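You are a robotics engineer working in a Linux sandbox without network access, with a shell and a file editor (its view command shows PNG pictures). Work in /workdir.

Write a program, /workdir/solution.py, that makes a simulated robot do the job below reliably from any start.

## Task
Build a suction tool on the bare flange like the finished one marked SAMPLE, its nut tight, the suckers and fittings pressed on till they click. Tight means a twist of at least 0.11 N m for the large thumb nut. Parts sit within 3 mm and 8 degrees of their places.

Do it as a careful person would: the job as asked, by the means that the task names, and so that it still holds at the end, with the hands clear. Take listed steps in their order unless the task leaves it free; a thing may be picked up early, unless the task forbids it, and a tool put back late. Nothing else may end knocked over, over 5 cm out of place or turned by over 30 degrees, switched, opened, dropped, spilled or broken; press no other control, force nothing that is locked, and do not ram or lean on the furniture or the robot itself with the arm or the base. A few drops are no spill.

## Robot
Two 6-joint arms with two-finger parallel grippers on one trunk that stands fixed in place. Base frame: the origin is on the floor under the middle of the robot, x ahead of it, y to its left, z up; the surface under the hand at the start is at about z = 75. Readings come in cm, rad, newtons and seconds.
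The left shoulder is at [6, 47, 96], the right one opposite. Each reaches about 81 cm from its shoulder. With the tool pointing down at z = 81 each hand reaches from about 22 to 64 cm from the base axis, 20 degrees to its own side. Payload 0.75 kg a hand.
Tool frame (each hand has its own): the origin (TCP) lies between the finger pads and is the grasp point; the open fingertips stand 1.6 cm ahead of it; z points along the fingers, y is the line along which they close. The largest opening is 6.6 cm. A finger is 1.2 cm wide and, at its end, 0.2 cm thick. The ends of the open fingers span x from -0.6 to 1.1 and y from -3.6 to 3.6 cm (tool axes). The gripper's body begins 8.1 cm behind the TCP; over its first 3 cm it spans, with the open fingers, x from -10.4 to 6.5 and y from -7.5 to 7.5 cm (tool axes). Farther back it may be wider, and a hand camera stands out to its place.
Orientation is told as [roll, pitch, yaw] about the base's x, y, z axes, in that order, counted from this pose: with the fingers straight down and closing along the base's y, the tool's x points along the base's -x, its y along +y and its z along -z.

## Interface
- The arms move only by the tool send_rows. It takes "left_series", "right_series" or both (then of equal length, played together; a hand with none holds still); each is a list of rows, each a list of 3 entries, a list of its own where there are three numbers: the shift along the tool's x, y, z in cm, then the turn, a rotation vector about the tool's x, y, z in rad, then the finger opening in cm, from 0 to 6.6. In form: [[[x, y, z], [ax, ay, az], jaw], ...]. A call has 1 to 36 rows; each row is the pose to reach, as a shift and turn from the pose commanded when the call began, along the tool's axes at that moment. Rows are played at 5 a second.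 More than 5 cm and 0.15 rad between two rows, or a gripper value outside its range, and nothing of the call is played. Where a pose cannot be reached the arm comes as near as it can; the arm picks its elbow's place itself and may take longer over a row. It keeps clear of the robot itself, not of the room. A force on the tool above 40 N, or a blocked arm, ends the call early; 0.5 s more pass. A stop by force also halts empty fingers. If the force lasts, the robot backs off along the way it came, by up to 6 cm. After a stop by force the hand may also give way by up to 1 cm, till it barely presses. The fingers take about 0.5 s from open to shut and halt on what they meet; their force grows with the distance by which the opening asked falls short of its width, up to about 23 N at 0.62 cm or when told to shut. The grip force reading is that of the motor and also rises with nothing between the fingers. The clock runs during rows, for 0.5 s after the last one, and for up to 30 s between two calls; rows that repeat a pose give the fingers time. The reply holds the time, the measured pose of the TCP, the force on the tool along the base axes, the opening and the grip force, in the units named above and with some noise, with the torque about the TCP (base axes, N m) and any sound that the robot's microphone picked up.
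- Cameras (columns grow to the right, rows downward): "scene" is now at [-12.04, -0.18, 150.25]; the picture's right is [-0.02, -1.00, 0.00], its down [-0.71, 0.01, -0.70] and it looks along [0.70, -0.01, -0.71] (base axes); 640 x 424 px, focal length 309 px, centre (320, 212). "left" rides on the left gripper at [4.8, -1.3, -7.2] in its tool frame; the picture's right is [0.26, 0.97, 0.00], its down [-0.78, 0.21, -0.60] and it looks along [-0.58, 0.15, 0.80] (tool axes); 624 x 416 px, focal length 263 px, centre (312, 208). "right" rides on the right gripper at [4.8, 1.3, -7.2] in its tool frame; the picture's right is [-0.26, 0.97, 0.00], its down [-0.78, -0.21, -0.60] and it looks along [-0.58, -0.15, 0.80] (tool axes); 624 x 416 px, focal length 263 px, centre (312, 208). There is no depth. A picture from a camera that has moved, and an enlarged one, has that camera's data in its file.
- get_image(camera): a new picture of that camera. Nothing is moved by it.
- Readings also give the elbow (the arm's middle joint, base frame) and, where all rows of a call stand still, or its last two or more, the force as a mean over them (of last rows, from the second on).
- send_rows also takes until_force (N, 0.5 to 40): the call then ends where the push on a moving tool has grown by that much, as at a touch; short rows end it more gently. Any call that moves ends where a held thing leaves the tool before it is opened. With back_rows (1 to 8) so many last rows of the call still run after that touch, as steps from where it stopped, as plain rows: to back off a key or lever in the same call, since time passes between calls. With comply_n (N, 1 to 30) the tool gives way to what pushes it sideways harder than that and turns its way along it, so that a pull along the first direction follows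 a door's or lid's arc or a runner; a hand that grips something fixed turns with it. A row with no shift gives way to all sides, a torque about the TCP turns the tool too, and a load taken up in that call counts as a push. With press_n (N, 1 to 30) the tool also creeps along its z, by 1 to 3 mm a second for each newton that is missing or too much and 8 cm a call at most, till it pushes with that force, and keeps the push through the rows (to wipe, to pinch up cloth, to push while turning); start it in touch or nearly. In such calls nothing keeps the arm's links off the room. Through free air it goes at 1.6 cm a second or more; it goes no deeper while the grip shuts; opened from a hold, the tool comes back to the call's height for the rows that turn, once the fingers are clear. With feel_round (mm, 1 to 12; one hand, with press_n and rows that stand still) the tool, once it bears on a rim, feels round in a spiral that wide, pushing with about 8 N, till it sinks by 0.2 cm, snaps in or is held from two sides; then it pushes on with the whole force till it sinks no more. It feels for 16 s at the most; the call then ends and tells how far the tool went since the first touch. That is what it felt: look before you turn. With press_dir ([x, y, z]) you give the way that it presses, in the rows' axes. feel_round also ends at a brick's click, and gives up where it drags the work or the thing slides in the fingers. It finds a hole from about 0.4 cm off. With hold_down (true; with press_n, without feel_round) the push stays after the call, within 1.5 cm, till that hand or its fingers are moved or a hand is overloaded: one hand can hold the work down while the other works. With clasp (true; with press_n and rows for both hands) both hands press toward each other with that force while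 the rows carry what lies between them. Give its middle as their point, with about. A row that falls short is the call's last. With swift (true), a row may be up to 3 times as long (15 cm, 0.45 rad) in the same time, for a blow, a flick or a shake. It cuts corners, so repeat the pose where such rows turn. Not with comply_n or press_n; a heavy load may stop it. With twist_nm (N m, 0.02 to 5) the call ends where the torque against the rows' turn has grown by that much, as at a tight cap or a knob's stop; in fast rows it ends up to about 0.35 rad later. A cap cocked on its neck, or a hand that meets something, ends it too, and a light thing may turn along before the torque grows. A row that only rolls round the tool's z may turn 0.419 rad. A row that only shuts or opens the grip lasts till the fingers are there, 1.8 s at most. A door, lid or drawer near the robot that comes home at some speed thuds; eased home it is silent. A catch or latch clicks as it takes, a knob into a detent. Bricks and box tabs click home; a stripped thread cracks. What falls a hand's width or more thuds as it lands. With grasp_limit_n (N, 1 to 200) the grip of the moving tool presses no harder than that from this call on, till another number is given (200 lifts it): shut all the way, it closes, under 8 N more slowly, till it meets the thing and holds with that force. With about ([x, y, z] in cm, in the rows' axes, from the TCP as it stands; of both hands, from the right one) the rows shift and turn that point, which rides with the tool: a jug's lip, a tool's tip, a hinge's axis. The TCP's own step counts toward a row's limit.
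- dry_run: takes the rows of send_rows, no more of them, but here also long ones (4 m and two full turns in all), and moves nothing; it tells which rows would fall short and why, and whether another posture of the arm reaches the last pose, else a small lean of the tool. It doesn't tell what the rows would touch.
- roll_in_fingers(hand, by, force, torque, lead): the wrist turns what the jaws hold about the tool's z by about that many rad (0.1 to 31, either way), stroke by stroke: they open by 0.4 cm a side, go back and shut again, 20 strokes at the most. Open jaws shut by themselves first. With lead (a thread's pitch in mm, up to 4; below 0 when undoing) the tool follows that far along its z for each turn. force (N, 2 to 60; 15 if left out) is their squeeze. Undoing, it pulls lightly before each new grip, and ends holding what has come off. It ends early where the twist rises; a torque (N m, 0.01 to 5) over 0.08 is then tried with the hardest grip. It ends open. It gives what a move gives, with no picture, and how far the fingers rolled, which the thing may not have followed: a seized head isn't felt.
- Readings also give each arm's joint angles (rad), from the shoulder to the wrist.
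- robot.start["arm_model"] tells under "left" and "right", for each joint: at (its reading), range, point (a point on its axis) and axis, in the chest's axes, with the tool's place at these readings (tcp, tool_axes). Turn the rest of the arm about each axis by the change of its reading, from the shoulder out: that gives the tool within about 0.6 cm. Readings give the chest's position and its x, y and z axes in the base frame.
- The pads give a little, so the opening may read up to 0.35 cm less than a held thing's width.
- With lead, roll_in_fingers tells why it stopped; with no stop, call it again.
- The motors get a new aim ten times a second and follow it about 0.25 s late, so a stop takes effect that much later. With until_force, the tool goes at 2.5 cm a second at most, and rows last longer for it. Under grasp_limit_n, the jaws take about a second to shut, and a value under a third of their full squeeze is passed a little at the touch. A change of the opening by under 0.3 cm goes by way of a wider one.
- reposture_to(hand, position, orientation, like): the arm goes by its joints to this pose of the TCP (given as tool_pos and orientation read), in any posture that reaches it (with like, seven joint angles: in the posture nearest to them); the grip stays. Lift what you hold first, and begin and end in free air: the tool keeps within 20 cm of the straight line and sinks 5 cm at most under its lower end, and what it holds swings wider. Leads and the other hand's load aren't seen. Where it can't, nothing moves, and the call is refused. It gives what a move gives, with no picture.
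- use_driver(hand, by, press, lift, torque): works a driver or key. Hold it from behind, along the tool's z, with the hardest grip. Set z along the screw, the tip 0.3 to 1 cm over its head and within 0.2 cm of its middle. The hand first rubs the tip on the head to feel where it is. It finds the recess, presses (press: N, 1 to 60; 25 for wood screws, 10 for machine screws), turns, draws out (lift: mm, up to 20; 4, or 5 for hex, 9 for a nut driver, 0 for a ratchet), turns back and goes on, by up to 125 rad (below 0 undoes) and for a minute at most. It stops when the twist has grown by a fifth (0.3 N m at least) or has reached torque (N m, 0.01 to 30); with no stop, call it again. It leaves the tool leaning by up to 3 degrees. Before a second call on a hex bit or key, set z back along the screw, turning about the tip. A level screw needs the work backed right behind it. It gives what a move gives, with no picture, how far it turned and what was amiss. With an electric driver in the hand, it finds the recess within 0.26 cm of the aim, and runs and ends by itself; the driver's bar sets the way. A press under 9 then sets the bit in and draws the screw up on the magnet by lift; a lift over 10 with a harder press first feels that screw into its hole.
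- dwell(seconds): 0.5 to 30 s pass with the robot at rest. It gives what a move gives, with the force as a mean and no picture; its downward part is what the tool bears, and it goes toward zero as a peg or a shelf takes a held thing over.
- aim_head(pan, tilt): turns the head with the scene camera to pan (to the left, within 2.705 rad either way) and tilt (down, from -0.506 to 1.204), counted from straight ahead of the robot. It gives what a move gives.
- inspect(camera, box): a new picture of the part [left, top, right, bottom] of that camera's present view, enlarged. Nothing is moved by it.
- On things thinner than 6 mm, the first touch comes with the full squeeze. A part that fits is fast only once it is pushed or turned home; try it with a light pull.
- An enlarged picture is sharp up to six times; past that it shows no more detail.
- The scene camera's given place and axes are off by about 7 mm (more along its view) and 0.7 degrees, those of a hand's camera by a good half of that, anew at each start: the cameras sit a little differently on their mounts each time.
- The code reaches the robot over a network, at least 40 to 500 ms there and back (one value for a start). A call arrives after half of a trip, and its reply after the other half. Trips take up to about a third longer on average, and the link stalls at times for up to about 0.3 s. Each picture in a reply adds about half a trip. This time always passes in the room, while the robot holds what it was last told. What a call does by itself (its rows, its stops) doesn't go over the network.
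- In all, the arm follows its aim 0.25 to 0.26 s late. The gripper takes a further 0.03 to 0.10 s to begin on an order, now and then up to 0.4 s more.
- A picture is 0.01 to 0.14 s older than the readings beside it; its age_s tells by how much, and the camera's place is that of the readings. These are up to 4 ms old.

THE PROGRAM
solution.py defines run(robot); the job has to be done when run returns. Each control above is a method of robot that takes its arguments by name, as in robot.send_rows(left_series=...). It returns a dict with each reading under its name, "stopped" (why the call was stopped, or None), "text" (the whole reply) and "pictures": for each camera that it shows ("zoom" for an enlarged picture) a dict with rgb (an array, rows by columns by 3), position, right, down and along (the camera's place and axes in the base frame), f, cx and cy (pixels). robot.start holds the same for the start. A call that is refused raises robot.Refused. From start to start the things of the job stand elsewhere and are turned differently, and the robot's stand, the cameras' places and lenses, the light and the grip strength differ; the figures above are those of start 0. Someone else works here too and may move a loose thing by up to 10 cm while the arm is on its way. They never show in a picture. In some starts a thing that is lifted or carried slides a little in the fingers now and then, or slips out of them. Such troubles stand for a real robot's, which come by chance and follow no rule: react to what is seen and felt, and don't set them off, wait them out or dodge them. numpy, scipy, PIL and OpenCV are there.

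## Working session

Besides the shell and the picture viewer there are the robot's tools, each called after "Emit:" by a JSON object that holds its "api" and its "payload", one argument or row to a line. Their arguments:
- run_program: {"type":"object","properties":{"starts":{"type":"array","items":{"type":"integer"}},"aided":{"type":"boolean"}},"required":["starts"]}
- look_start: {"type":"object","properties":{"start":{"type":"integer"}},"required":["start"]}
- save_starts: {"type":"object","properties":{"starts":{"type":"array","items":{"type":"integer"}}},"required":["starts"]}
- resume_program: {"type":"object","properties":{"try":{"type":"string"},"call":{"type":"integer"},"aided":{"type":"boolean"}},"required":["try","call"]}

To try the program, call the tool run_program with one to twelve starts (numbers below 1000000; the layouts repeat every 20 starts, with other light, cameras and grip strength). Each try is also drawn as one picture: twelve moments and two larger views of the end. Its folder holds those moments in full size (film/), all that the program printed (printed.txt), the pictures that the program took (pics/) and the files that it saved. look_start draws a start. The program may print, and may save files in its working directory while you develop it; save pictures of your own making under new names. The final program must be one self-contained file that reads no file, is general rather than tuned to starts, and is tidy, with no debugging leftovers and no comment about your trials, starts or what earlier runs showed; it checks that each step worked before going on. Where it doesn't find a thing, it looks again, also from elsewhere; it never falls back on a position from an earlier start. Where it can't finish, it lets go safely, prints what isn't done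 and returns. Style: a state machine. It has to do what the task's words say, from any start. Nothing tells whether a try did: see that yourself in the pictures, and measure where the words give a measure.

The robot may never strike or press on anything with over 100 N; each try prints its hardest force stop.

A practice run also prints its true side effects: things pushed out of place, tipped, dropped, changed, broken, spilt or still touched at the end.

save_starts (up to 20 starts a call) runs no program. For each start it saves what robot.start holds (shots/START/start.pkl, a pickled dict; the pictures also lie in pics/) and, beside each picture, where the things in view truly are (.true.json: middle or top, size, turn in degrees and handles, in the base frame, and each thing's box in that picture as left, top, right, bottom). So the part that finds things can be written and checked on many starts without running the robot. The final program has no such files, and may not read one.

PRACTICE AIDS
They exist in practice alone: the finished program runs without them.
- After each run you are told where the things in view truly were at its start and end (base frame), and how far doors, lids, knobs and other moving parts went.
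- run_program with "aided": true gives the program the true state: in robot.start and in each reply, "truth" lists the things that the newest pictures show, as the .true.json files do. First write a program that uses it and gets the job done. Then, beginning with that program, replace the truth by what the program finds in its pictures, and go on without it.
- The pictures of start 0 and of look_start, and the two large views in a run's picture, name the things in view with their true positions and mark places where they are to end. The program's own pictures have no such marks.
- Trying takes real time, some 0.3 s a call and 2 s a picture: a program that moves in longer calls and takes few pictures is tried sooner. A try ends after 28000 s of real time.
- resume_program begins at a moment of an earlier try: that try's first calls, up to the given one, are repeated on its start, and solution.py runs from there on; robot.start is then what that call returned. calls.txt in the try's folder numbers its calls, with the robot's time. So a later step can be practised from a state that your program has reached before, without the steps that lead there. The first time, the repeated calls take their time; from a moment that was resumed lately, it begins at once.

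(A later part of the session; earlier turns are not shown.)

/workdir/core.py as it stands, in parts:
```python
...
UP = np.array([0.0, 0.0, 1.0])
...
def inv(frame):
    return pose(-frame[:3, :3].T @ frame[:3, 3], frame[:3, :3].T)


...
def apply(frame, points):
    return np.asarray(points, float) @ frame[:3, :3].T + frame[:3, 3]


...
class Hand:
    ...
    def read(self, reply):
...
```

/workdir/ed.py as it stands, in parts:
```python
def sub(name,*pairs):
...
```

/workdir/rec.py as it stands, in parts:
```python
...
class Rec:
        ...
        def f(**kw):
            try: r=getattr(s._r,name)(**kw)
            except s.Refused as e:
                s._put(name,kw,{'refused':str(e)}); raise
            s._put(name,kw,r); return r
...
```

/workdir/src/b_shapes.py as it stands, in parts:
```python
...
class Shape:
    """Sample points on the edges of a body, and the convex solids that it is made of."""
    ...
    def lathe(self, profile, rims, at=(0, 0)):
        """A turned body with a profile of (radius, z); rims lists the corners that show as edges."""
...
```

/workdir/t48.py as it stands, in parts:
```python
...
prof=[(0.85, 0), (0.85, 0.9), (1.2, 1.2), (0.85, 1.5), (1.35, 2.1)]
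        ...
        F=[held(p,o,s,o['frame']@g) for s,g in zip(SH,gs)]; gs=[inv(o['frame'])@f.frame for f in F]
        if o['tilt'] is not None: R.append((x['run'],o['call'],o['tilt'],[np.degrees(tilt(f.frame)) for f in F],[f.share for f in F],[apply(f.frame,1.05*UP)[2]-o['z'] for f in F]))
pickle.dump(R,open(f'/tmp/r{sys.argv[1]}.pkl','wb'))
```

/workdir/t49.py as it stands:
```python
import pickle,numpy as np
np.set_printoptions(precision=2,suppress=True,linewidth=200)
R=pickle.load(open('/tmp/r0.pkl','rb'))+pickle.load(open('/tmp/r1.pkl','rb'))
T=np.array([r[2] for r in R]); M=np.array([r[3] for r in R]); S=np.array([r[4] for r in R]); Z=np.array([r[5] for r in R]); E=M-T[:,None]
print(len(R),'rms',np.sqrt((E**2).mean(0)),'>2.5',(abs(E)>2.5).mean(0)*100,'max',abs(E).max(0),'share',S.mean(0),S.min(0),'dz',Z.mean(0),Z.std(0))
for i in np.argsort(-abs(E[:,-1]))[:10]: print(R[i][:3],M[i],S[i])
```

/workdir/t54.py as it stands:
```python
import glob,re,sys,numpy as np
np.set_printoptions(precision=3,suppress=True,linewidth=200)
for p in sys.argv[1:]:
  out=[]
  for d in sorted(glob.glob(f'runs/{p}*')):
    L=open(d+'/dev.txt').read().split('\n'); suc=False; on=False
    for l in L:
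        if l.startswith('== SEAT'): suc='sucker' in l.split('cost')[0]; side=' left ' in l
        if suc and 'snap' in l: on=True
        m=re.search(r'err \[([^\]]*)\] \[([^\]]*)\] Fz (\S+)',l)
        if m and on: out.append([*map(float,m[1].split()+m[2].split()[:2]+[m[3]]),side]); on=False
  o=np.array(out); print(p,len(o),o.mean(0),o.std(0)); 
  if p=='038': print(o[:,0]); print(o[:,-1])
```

```bash
cd /workdir; python3 - <<'E'
import re
s=open('t48.py').read()
s=re.sub(r"SH=\[.*\n","SH=[Shape().lathe(prof,[0,2,4])]+[Shape().lathe(prof[:-1]+[(ro,z),(r,2.1)],[0,2,4,5]) for ro,z,r in ((1.35,2.05,1.265),(1.37,2.05,1.285),(1.36,2.07,1.28),(1.36,2.06,1.3))]+[Shape().lathe(1.015*np.array(prof[:-1]+[(1.35,2.05),(1.265,2.1)]),[0,2,4,5])]\n",s,count=1)
s=s.replace("[apply(f.frame,1.05*UP)[2]-o['z'] for f in F]","[apply(f.frame,1.05*UP)[2]-o['z'] for f in F],[(inv(F[0].frame)@f.frame)[0,3] for f in F],[np.degrees((inv(F[0].frame)@f.frame)[0,2]) for f in F]")
open('t48.py','w').write(s)
s=open('t49.py').read().split('for i in')[0]+"for k in (6,7): X=np.array([r[k] for r in R]); print(X.mean(0)*(100 if k==6 else 1),X.std(0))\n"; open('t49.py','w').write(s)
E
time (python3 t48.py 0 & python3 t48.py 1; wait); python3 t49.py; sed -i "s/'sucker' in l.split/K in l.split/; s/^for p in sys.argv\[1:\]/K=sys.argv[1]\nfor p in sys.argv[2:]/; /if p=='038'/d" t54.py; python3 t54.py hose 03; python3 t54.py silencer 03
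```

```text
904 rms [1.02 0.67 1.09 0.89 1.22 0.65] >2.5 [4.42 0.33 1.66 0.77 2.43 0.11] max [ 7.11  2.76  3.92  3.32 10.02  2.61] share [0.82 0.79 0.78 0.77 0.77 0.79] [0.66 0.62 0.65 0.61 0.65 0.62] dz [-0.13  0.02 -0.06 -0.04 -0.07 -0.12] [0.09 0.07 0.07 0.07 0.08 0.07]
[ 0.   -7.16 -4.96 -5.36 -4.54  0.23] [0.   0.03 0.03 0.03 0.04 0.03]
[0.   0.27 0.95 0.66 1.05 0.24] [0.   1.11 1.13 1.12 1.18 1.1 ]
03 41 [-0.032  0.073  3.225  0.271 -0.012  1.41   0.366] [0.184 0.178 0.744 0.708 0.478 1.519 0.482]
03 36 [ 0.059 -0.037  7.312 -0.211  0.003 -0.358  0.806] [0.207 0.208 2.241 0.911 0.352 1.295 0.396]
real	5m33.749s
user	10m3.653s
sys	0m5.515s
```

```bash
cd /workdir && ls && cat src/b_shapes.py && cat build.sh && cat solution.py
```

```text
__pycache__
build.sh
core.py
core_v1.py
dbg.py
dev.py
dev.txt
e1.py
ed.py
exp1.py
exp2.py
exp3.py
lay.py
lg.sh
lib0.py
m1.py
m2.py
m3.py
m4.py
m5.py
m6.py
mont.py
off.py
pic.py
pic2.py
pics
rec.py
resume.py
resume.txt
runs
scen.py
sheet.py
shots
sm.py
solution.py
src
src_v1
src_v2
src_v3
src_v4
src_v5
start0
stub.py
suckers.pkl
t1.py
t10.py
t11.py
t12.py
t13.py
t14.py
t15.py
t16.py
t17.py
t18.py
t19.py
t2.py
t20.py
t21.py
t22.py
t23.py
t24.py
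t25.py
t26.py
t27.py
t28.py
t29.py
t3.py
t30.py
t31.py
t32.py
t33.py
t34.py
t35.py
t36.py
t37.py
t38.py
t39.py
t4.py
t40.py
t41.py
t42.py
t43.py
t44.py
t45.py
t46.py
t47.py
t48.py
t49.py
t5.py
t50.py
t51.py
t52.py
t53.py
t54.py
t6.py
t7.py
t8.py
t9.py
tab.py
tags.py
tr.py
v
vis0.py
# ---------------------------------------------------------------- shapes

class Shape:
    """Sample points on the edges of a body, and the convex solids that it is made of."""

    def __init__(self):
        self.points, self.tangents, self.cones, self.solids = [], [], [], []

    def line(self, start, end, spacing=0.25):
        start, end = np.array(start, float), np.array(end, float)
        count = max(2, round(norm(end - start) / spacing))
        self.points.append(start + (np.arange(count)[:, None] + 0.5) / count * (end - start))
        self.tangents.append(np.tile(unit(end - start), (count, 1)))
        return self

    def outline(self, corners, z, spacing=0.25):
        corners = lifted(corners, z)
        for start, end in zip(corners, np.roll(corners, -1, 0)):
            self.line(start, end, spacing)
        return self

    def circle(self, radius, z, at=(0, 0)):
        ring = polygon(1.0, round(10 + 35 * radius))
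        self.points.append(lifted(radius * ring + at, z))
        self.tangents.append(lifted(ring[:, ::-1] * [-1, 1], 0))
        return self

    def solid(self, lower, z_lower, upper, z_upper):
        self.solids.append(np.vstack([lifted(lower, z_lower), lifted(upper, z_upper)]))
        return self

    def prism(self, corners, bottom, top, spacing=0.25):
        self.outline(corners, top, spacing).outline(corners, bottom, 2 * spacing)
        for corner in corners:
            self.line([*corner, bottom], [*corner, top], spacing)
        return self.solid(corners, bottom, corners, top)

    def lathe(self, profile, rims, at=(0, 0)):
        """A turned body with a profile of (radius, z); rims lists the corners that show as edges."""
        for index in rims:
            self.circle(*profile[index], at)
        for (r0, z0), (r1, z1) in zip(profile, profile[1:]):
            if z1 > z0:
                self.cones.append((np.array(at, float), r0, z0, r1, z1))
                self.solid(polygon(r0, 20, at), z0, polygon(r1, 20, at), z1)
        return self

    def add(self, other, frame):
        """Takes in another shape that stands upright at this frame."""
        self.points += [apply(frame, points) for points in other.points]
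        self.tangents += [tangents @ frame[:3, :3].T for tangents in other.tangents]
        self.solids += [apply(frame, corners) for corners in other.solids]
        self.cones += [(apply(frame, [*at, 0])[:2], r0, z0 + frame[2, 3], r1, z1 + frame[2, 3])
                       for at, r0, z0, r1, z1 in other.cones]
        return self

    def edges(self, eye):
        """Edge points and their tangents, with the turned bodies' outlines as seen from eye."""
        sides = Shape()
        for at, r0, z0, r1, z1 in self.cones:
            toward = eye[:2] - at
            cosine = (r0 + (r1 - r0) * (eye[2] - z0) / (z1 - z0)) / max(norm(toward), 1e-6)
            if abs(cosine) < 0.95:
                for sign in (1, -1):
                    out = level(bearing(toward) + sign * np.arccos(cosine))[:2]
                    sides.line([*(at + r0 * out), z0], [*(at + r1 * out), z1], 0.15)
        return np.vstack(self.points + sides.points), np.vstack(self.tangents + sides.tangents)

    @cached_property
    def faces(self):
        return [np.unique(ConvexHull(corners).equations.round(6), axis=0) for corners in self.solids]

    @cached_property
    def corners(self):
        return np.vstack(self.solids)

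    def hides(self, eye, points, margin=-0.005):
        """Which of the points lie behind the body, grown by margin."""
        hidden = np.zeros(len(points), bool)
        for faces in self.faces:
            rate = (points - eye) @ faces[:, :3].T
            rate[abs(rate) < 1e-9] = 1e-9
            crossing = (margin - faces[:, :3] @ eye - faces[:, 3]) / rate
            enters = np.where(rate < 0, crossing, 0).max(1)
            hidden |= enters < np.where(rate > 0, crossing, 1).min(1).clip(max=1)
        return hidden


PLATE = rectangle(5.2, 4.6)
PLATE_TOP, POST_TOP, STUD_TOP = 1.5, 5.86, 7.66
AIR_IN, VENT = (-3.6, -3.0), (3.6, -3.0)
PIN_SPAN = 5.6


def flange_shape():
    shape = Shape().outline(PLATE, PLATE_TOP - 0.01).outline(PLATE, 0.55, 0.8)
    shape.solid(PLATE, 0, PLATE, PLATE_TOP - 0.01).outline(PLATE, 0.01, 0.8)
    for corner in PLATE:
        shape.line([*corner, 0], [*corner, PLATE_TOP])
    post, crown = rectangle(0.8, 0.55), rectangle(0.65, 0.4)
    shape.prism(post, PLATE_TOP, 5.7).outline(crown, POST_TOP).solid(post, 5.7, crown, POST_TOP)
    shape.lathe([(0.395, POST_TOP), (0.395, 7.42), (0.3, STUD_TOP)], [2])
    shape.circle(0.543, PLATE_TOP, AIR_IN).circle(0.386, PLATE_TOP, VENT)
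    for screw in ((-4.0, 3.4), (4.0, 3.4)):
        shape.circle(0.387, 1.53, screw).circle(0.2, 1.55, screw)
    return shape


def cross_arm_shape(hole, shoulder):
    shape = Shape().prism(rectangle(6.8, 1.3), 0.01, 0.99).outline(rectangle(*hole), 1.0, 0.15)
    for at in ((-PIN_SPAN, 0), (PIN_SPAN, 0)):
        shape.prism(polygon(0.64, 6, at), 1.0, shoulder)
        shape.lathe([(0.3, shoulder), (0.3, shoulder + 0.68), (0.2, shoulder + 0.8)], [0, 1, 2], at)
    return shape


FINGERTIP = np.array([0.36, 0.0, 1.53])  # the middle between the fingers' ends, in the tool frame


@lru_cache(maxsize=64)
def finger_shape(opening):
    """Both fingers in the tool frame."""
    shape = Shape()
    for sign in (1, -1):
        def placed(points, sign=sign):
            return (np.array(points) + [0, opening / 2, 0]) * [1, sign, 1]

        def slab(x_back, x_front, y_inner, y_outer, z):
            return [[x, y, z] for x in (x_back, x_front) for y in (y_inner, y_outer)]

        shape.line(*placed([[0.852, 0.427, 1.317], [1.67, 1.933, -2.5]]), 0.15)
        shape.line(*placed([[0.83, 0.01, 1.52], [-0.151, 0.01, 1.526]]), 0.07)
        shape.line(*placed([[-0.151, 0.01, 1.526], [-2.153, 0.568, -4.0]]), 0.2)
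        waist = slab(-2.15, 1.9, 0.57, 2.75, -4.0)
        shape.solids.append(placed(slab(-0.15, 0.88, 0.0, 0.15, 1.53) + waist))
        shape.solids.append(placed(waist + slab(-2.5, 2.5, 0.7, 2.9, -5.2) + slab(-2.5, 2.5, 0.7, 2.9, -6.0)
                                   + slab(-2.5, 1.6, 0.9, 2.9, -8.1)))
    return shape


def gripper_points(opening):
    """Points on the outside of the whole gripper, in the tool frame."""
    def box(xs, ys, zs, spacing):
        axes = [np.linspace(low, high, int(np.ceil((high - low) / spacing)) + 1) for low, high in (xs, ys)]
        return np.stack(np.meshgrid(*axes, zs), -1).reshape(-1, 3)

    sections = np.array([[0, -0.15, 0.88, 0, 0.2], [5.5, -2.2, 2.6, 0.6, 2.7], [6.8, -2.6, 3.2, 0.7, 2.9]])
    finger = []
    for back in (0, 0.7, 1.4, 2.1, 3.0, 4.2, 5.5, 6.8):
        x0, x1, y0, y1 = (np.interp(back, sections[:, 0], column) for column in sections.T[1:])
        finger.append(box((x0, x1), (opening / 2 + y0, opening / 2 + y1), [1.53 - back], 1.1 + 0.1 * back))
    finger = np.vstack(finger)
    rail, camera = box((-2.4, 2.4), (-7.5, 7.5), [-8.1], 1.7), box((3.0, 6.5), (-2.7, 2.7), [-6.9], 1.8)
    bracket = box((-11.5, -3.0), (-2.4, 2.4), [-10.6], 1.7)
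    return np.vstack([finger, finger * [1, -1, 1], rail, camera, bracket])


def tool_axes(heading, lean=0.0):
    """The tool with its camera looking toward heading, and its fingers leaning that way."""
    return rot(heading * UP) @ rot([0, -lean, 0]) @ np.diag([-1.0, 1.0, -1.0])


def tool_at(point, axes, offset=FINGERTIP):
    """The tool pose that brings a point of the tool to a point of the room."""
    return pose(point - axes @ offset, axes)


def drawn_back(tool, by):
    """The tool raised by so much, in the plane between its fingers."""
    return shifted(tool, by * unit(UP - tool[2, 1] * tool[:3, 1]))


ROBOT_DECK = Shape().solid(rectangle(17.8, 60), 78, rectangle(17.8, 60), 82.5)


# ---------------------------------------------------------------- the parts and the plan

@dataclass(eq=False)
class Kind:
    name: str
    shape: Shape
    colours: str
    face: tuple         # half length, half width and height of the face that shows them
    width: float        # across the fingers
    grip: float         # the height of the point that the fingers hold
    depth: float        # how far behind the fingertips that point lies
    turns: int          # in how many ways round its axis it looks the same
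    rests: tuple = ()   # the rotations from upright in which it lies still
    weight: float = 0.0

    @property
    def round(self):
        return self.turns > 2

    @property
    def pale(self):
        """Whether it may have the colour of a brightly lit bench."""
        return self.colours == "grey"

    @property
    def middle(self):
        return UP * self.shape.corners[:, 2].max() / 2

    def resting(self, position, yaw=0.0, rest=(0, 0, 0)):
        """The pose in which it rests on the bench with its middle over this position."""
        frame = on_bench(position, yaw) @ pose(axes=rot(rest)) @ pose(-self.middle)
        return shifted(frame, (BENCH - apply(frame, self.shape.corners)[:, 2].min()) * UP)

    def ways_to_rest(self, position, yaw):
        """For standing and for each way of lying, poses all round and how far a true one may be turned from them."""
        for rest in ((0, 0, 0), *self.rests):
            lying = abs(np.sin(norm(rest))) > 0.1
            ways = 1 if not lying else 8 if self.round else 2
            frames = [self.resting(position, yaw + way * 2 * np.pi / ways, rest) for way in range(ways)]
            yield frames, 0.06 if not self.round else 0.25 if lying else 1e-4

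    @cached_property
    def symmetries(self):
        return np.array([pose(axes=rot(UP * index * 2 * np.pi / self.turns)) for index in range(self.turns)])

    @cached_property
    def grasps(self):
        """The tool poses that hold it, in its own frame."""
        headings = np.arange(24) * np.pi / 12 if self.turns == 1 else [0]
        leans = np.pi / 24 * (np.arange(6) if self.turns == 1 else np.arange(-24, 24) if self.round else np.arange(-3, 5))
        alongs, grasps = (0, 2, -2, 4, -4) if self.turns == 2 else [0], []
        for lean in leans:
            height, depth = (self.grip, self.depth) if abs(lean) < 1.6 else (0.75 * self.grip, 0.35)
            pad = FINGERTIP - depth * np.array([0.08, 0, 1])
            grasps += [tool_at(np.array([along, 0, height]), tool_axes(heading, lean), pad)
                       for heading in headings for along in alongs]
        return np.array(grasps)


ON_EDGE, ON_SIDE, ON_HEAD = (np.pi / 2, 0, 0), (0, np.pi / 2, 0), (0, np.pi, 0)
TIPPING = (0.85, 0, 0)  # a cross arm that is let go like this settles flat
ARM_THICKNESS = 1.0
EDGE_GRASPS = np.array([  # for a cross arm that has fallen over
    pose(axes=rot(ON_EDGE).T)
    @ tool_at([along, -ARM_THICKNESS / 2, 0.8], rot([-cant, 0, 0]) @ tool_axes(heading, lean), FINGERTIP - 0.4 * UP)
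    for heading in (0, np.pi) for lean in np.pi / 18 * np.arange(-3, 4) for cant in (0, 0.35)
    for along in (1.6, -1.6, 3.4, -3.4)])
FLANGE = Kind("flange", flange_shape(), "grey", (5.2, 4.6, 1.5), 0.8, 6.85, 0.5, 1, weight=4.3)
HOSE_FITTING = Kind(
    "hose fitting",
    Shape().lathe([(0.485, 0), (0.485, 0.78), (0.9, 0.78), (0.9, 2.0), (0.716, 2.0), (0.716, 2.46)], [0, 2, 3, 5])
    .circle(0.378, 2.48), "orange black", (0.6, 0.6, 2.4), 1.8, 1.7, 0.38, 24, (ON_SIDE, ON_HEAD))
SILENCER = Kind(
    "silencer",
    Shape().lathe([(0.339, 0), (0.339, 0.77), (0.72, 0.77), (0.685, 1.2), (0.685, 2.39), (0.484, 2.6)], [0, 4, 5]),
    "brass", (0.7, 0.7, 1.7), 1.4, 1.75, 0.4, 24, (ON_SIDE,))
COLLAR = Kind(
    "red collar", Shape().lathe([(1.5, 0.02), (1.5, 2.38)], [0, 1]).circle(1.088, 2.4).circle(1.088, 0),
    "red", (1.4, 1.4, 1.3), 3.0, 1.2, 0.4, 24, (ON_SIDE,))
BLACK_ARM = Kind(
    "black cross arm", cross_arm_shape((0.82, 0.57), 2.4),
    "black", (6.8, 1.3, 0.6), 2.6, 0.55, 0.3, 2, ((2.03, 0, 0), ON_EDGE))
WHITE_ARM = Kind(
    "white cross arm", cross_arm_shape((0.57, 0.82), 1.4),
    "grey", (6.8, 1.3, 0.9), 2.6, 0.55, 0.3, 2, ((2.31, 0, 0), ON_EDGE))
NUT = Kind(
    "thumb nut",
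    Shape().lathe([(0.72, 0.01), (0.72, 0.4), (1.19, 0.4), (1.19, 1.38)], [0, 3]).circle(0.45, 1.4).circle(0.45, 0),
    "grey", (1.1, 1.1, 1.3), 2.45, 0.9, 0.55, 24, (ON_HEAD, ON_SIDE))
SUCKER = Kind(
    "sucker", Shape().lathe([(0.85, 0), (0.85, 0.9), (1.2, 1.2), (0.85, 1.5), (1.35, 2.05), (1.265, 2.1)], [0, 2, 4, 5]),
    "blue", (1.2, 1.2, 1.5), 2.45, 1.5, 0.9, 24, ((0, 1.29, 0), ON_HEAD))
FLANGE_WITH_NUT = replace(FLANGE, width=NUT.width, weight=5.5)


@dataclass(eq=False)
class Step:
    name: str
    kind: Kind
    seat: np.ndarray        # in the flange's frame
    gates: tuple            # the heights over the seat at which the part has to find a hole or a pin
    clicks: bool = False
    carrier: "Step" = None  # the part that bears the seat, where the flange itself doesn't

    def is_seated(self, frame):
        """Whether a part with this pose in the flange's frame sits at the seat."""
        miss = inv(self.seat) @ frame
        square = tilt(miss) < 0.1 and (self.kind.round or abs(np.sin(spin(miss))) < 0.1)
        return square and norm(miss[:2, 3]) < 0.4 and miss[2, 3] < 0.28


BLACK_ON = Step("black cross arm on the post", BLACK_ARM, pose([0, 0, 3.9]), (3.76, 1.96))
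WHITE_ON = Step("white cross arm on the post", WHITE_ARM, pose([0, 0, 4.9], rot(UP * np.pi / 2)), (2.76, 0.96))
NUT_ON = Step("thumb nut on the stud", NUT, pose([0, 0, 6.8]), (0.86,))
STEPS = [
    Step("hose fitting in AIR IN", HOSE_FITTING, pose([*AIR_IN, 0.72]), (0.78,), True),
    Step("silencer in VENT", SILENCER, pose([*VENT, 0.72]), (0.78,), True),
    Step("red collar on the post", COLLAR, pose([0, 0, 1.5]), (4.36,)),
    BLACK_ON,
    WHITE_ON,
    NUT_ON,
    Step("first sucker on the black arm", SUCKER, pose([PIN_SPAN, 0, 6.44]), (0.8,), True, BLACK_ON),
    Step("second sucker on the black arm", SUCKER, pose([-PIN_SPAN, 0, 6.44]), (0.8,), True, BLACK_ON),
    Step("first sucker on the white arm", SUCKER, pose([0, PIN_SPAN, 6.44]), (0.8,), True, WHITE_ON),
    Step("second sucker on the white arm", SUCKER, pose([0, -PIN_SPAN, 6.44]), (0.8,), True, WHITE_ON),
]
NUT_HOME = pose([0, 0, 5.95])
PITCH = 0.125


def assembly(steps, tight=True):
    """The flange with the parts of these steps on it."""
    shape = Shape().add(FLANGE.shape, pose())
    for step in steps:
        shape.add(step.kind.shape, NUT_HOME if tight and step is NUT_ON else step.seat)
    return shape


SAMPLE = Shape().prism(rectangle(6.6, 6.0), 0, 3.4).add(assembly(STEPS), pose(3.4 * UP))
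SAMPLE_LABEL = np.array([0, -6.0, 1.7])


@dataclass(eq=False)
class Thing:
    kind: Kind
    shape: Shape
    frame: np.ndarray
    doubtful: bool = False  # whether it needs a closer look before it is picked

    @property
    def position(self):
        return self.frame[:3, 3]

    @property
    def middle(self):
        return apply(self.frame, self.kind.middle)

    @property
    def corners(self):
        return apply(self.frame, self.shape.corners)

    @property
    def upright(self):
        return tilt(self.frame) < 0.5


#!/bin/bash
cd /workdir; cat src/*.py > core.py
import sys,os; os.environ['OMP_NUM_THREADS']='1'; os.environ['OPENBLAS_NUM_THREADS']='1'; sys.path.insert(0,'/workdir')
from dev import run
```

```bash
cd /workdir && cp -r src src_v6 && python3 - <<'E'
from ed import sub
sub('b','''    "sucker", Shape().lathe([(0.85, 0), (0.85, 0.9), (1.2, 1.2), (0.85, 1.5), (1.35, 2.05), (1.265, 2.1)], [0, 2, 4, 5]),
''','''    "sucker",
    Shape().lathe([(0.863, 0), (0.863, 0.914), (1.218, 1.218), (0.863, 1.52), (1.37, 2.08), (1.284, 2.13)], [0, 2, 4, 5]),
''')
E
sed -i 's/, 6\.44\])/, 6.3])/' src/b_shapes.py && grep -n "6\.3\]" src/b_shapes.py; grep -n "6\.44" src/*.py; ./build.sh; diff <(cat src_v5/*.py) core.py | head -120; wc -l core.py
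```

```text
298:    Step("first sucker on the black arm", SUCKER, pose([PIN_SPAN, 0, 6.3]), (0.8,), True, BLACK_ON),
299:    Step("second sucker on the black arm", SUCKER, pose([-PIN_SPAN, 0, 6.3]), (0.8,), True, BLACK_ON),
300:    Step("first sucker on the white arm", SUCKER, pose([0, PIN_SPAN, 6.3]), (0.8,), True, WHITE_ON),
301:    Step("second sucker on the white arm", SUCKER, pose([0, -PIN_SPAN, 6.3]), (0.8,), True, WHITE_ON),
402c402,403
<     "sucker", Shape().lathe([(0.85, 0), (0.85, 0.9), (1.2, 1.2), (0.85, 1.5), (1.35, 2.1)], [0, 2, 4]),
---
>     "sucker",
>     Shape().lathe([(0.863, 0), (0.863, 0.914), (1.218, 1.218), (0.863, 1.52), (1.37, 2.08), (1.284, 2.13)], [0, 2, 4, 5]),
1188c1189,1190
<     def let_go(self, opening):
---
>     def let_go(self, opening, push=0.0):
>         """Opens the fingers. A push keeps them from drawing a fitting out of its catch as they do."""
1190c1192
<         self.relax()
---
>         self.relax(push)
1701c1703
<         self.release()
---
>         self.release(push=4 if step.kind in (HOSE_FITTING, SILENCER) else 0)
1987c1989
<         if self.height > 0.25:
---
>         if self.height > 0.45:
2009c2011
<     def release(self):
---
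>     def release(self, push=0.0):
2012c2014
<         self.hand.let_go(self.transfer.width + RELEASE_SPARE)
---
>         self.hand.let_go(self.transfer.width + RELEASE_SPARE, push)
2131 core.py
```

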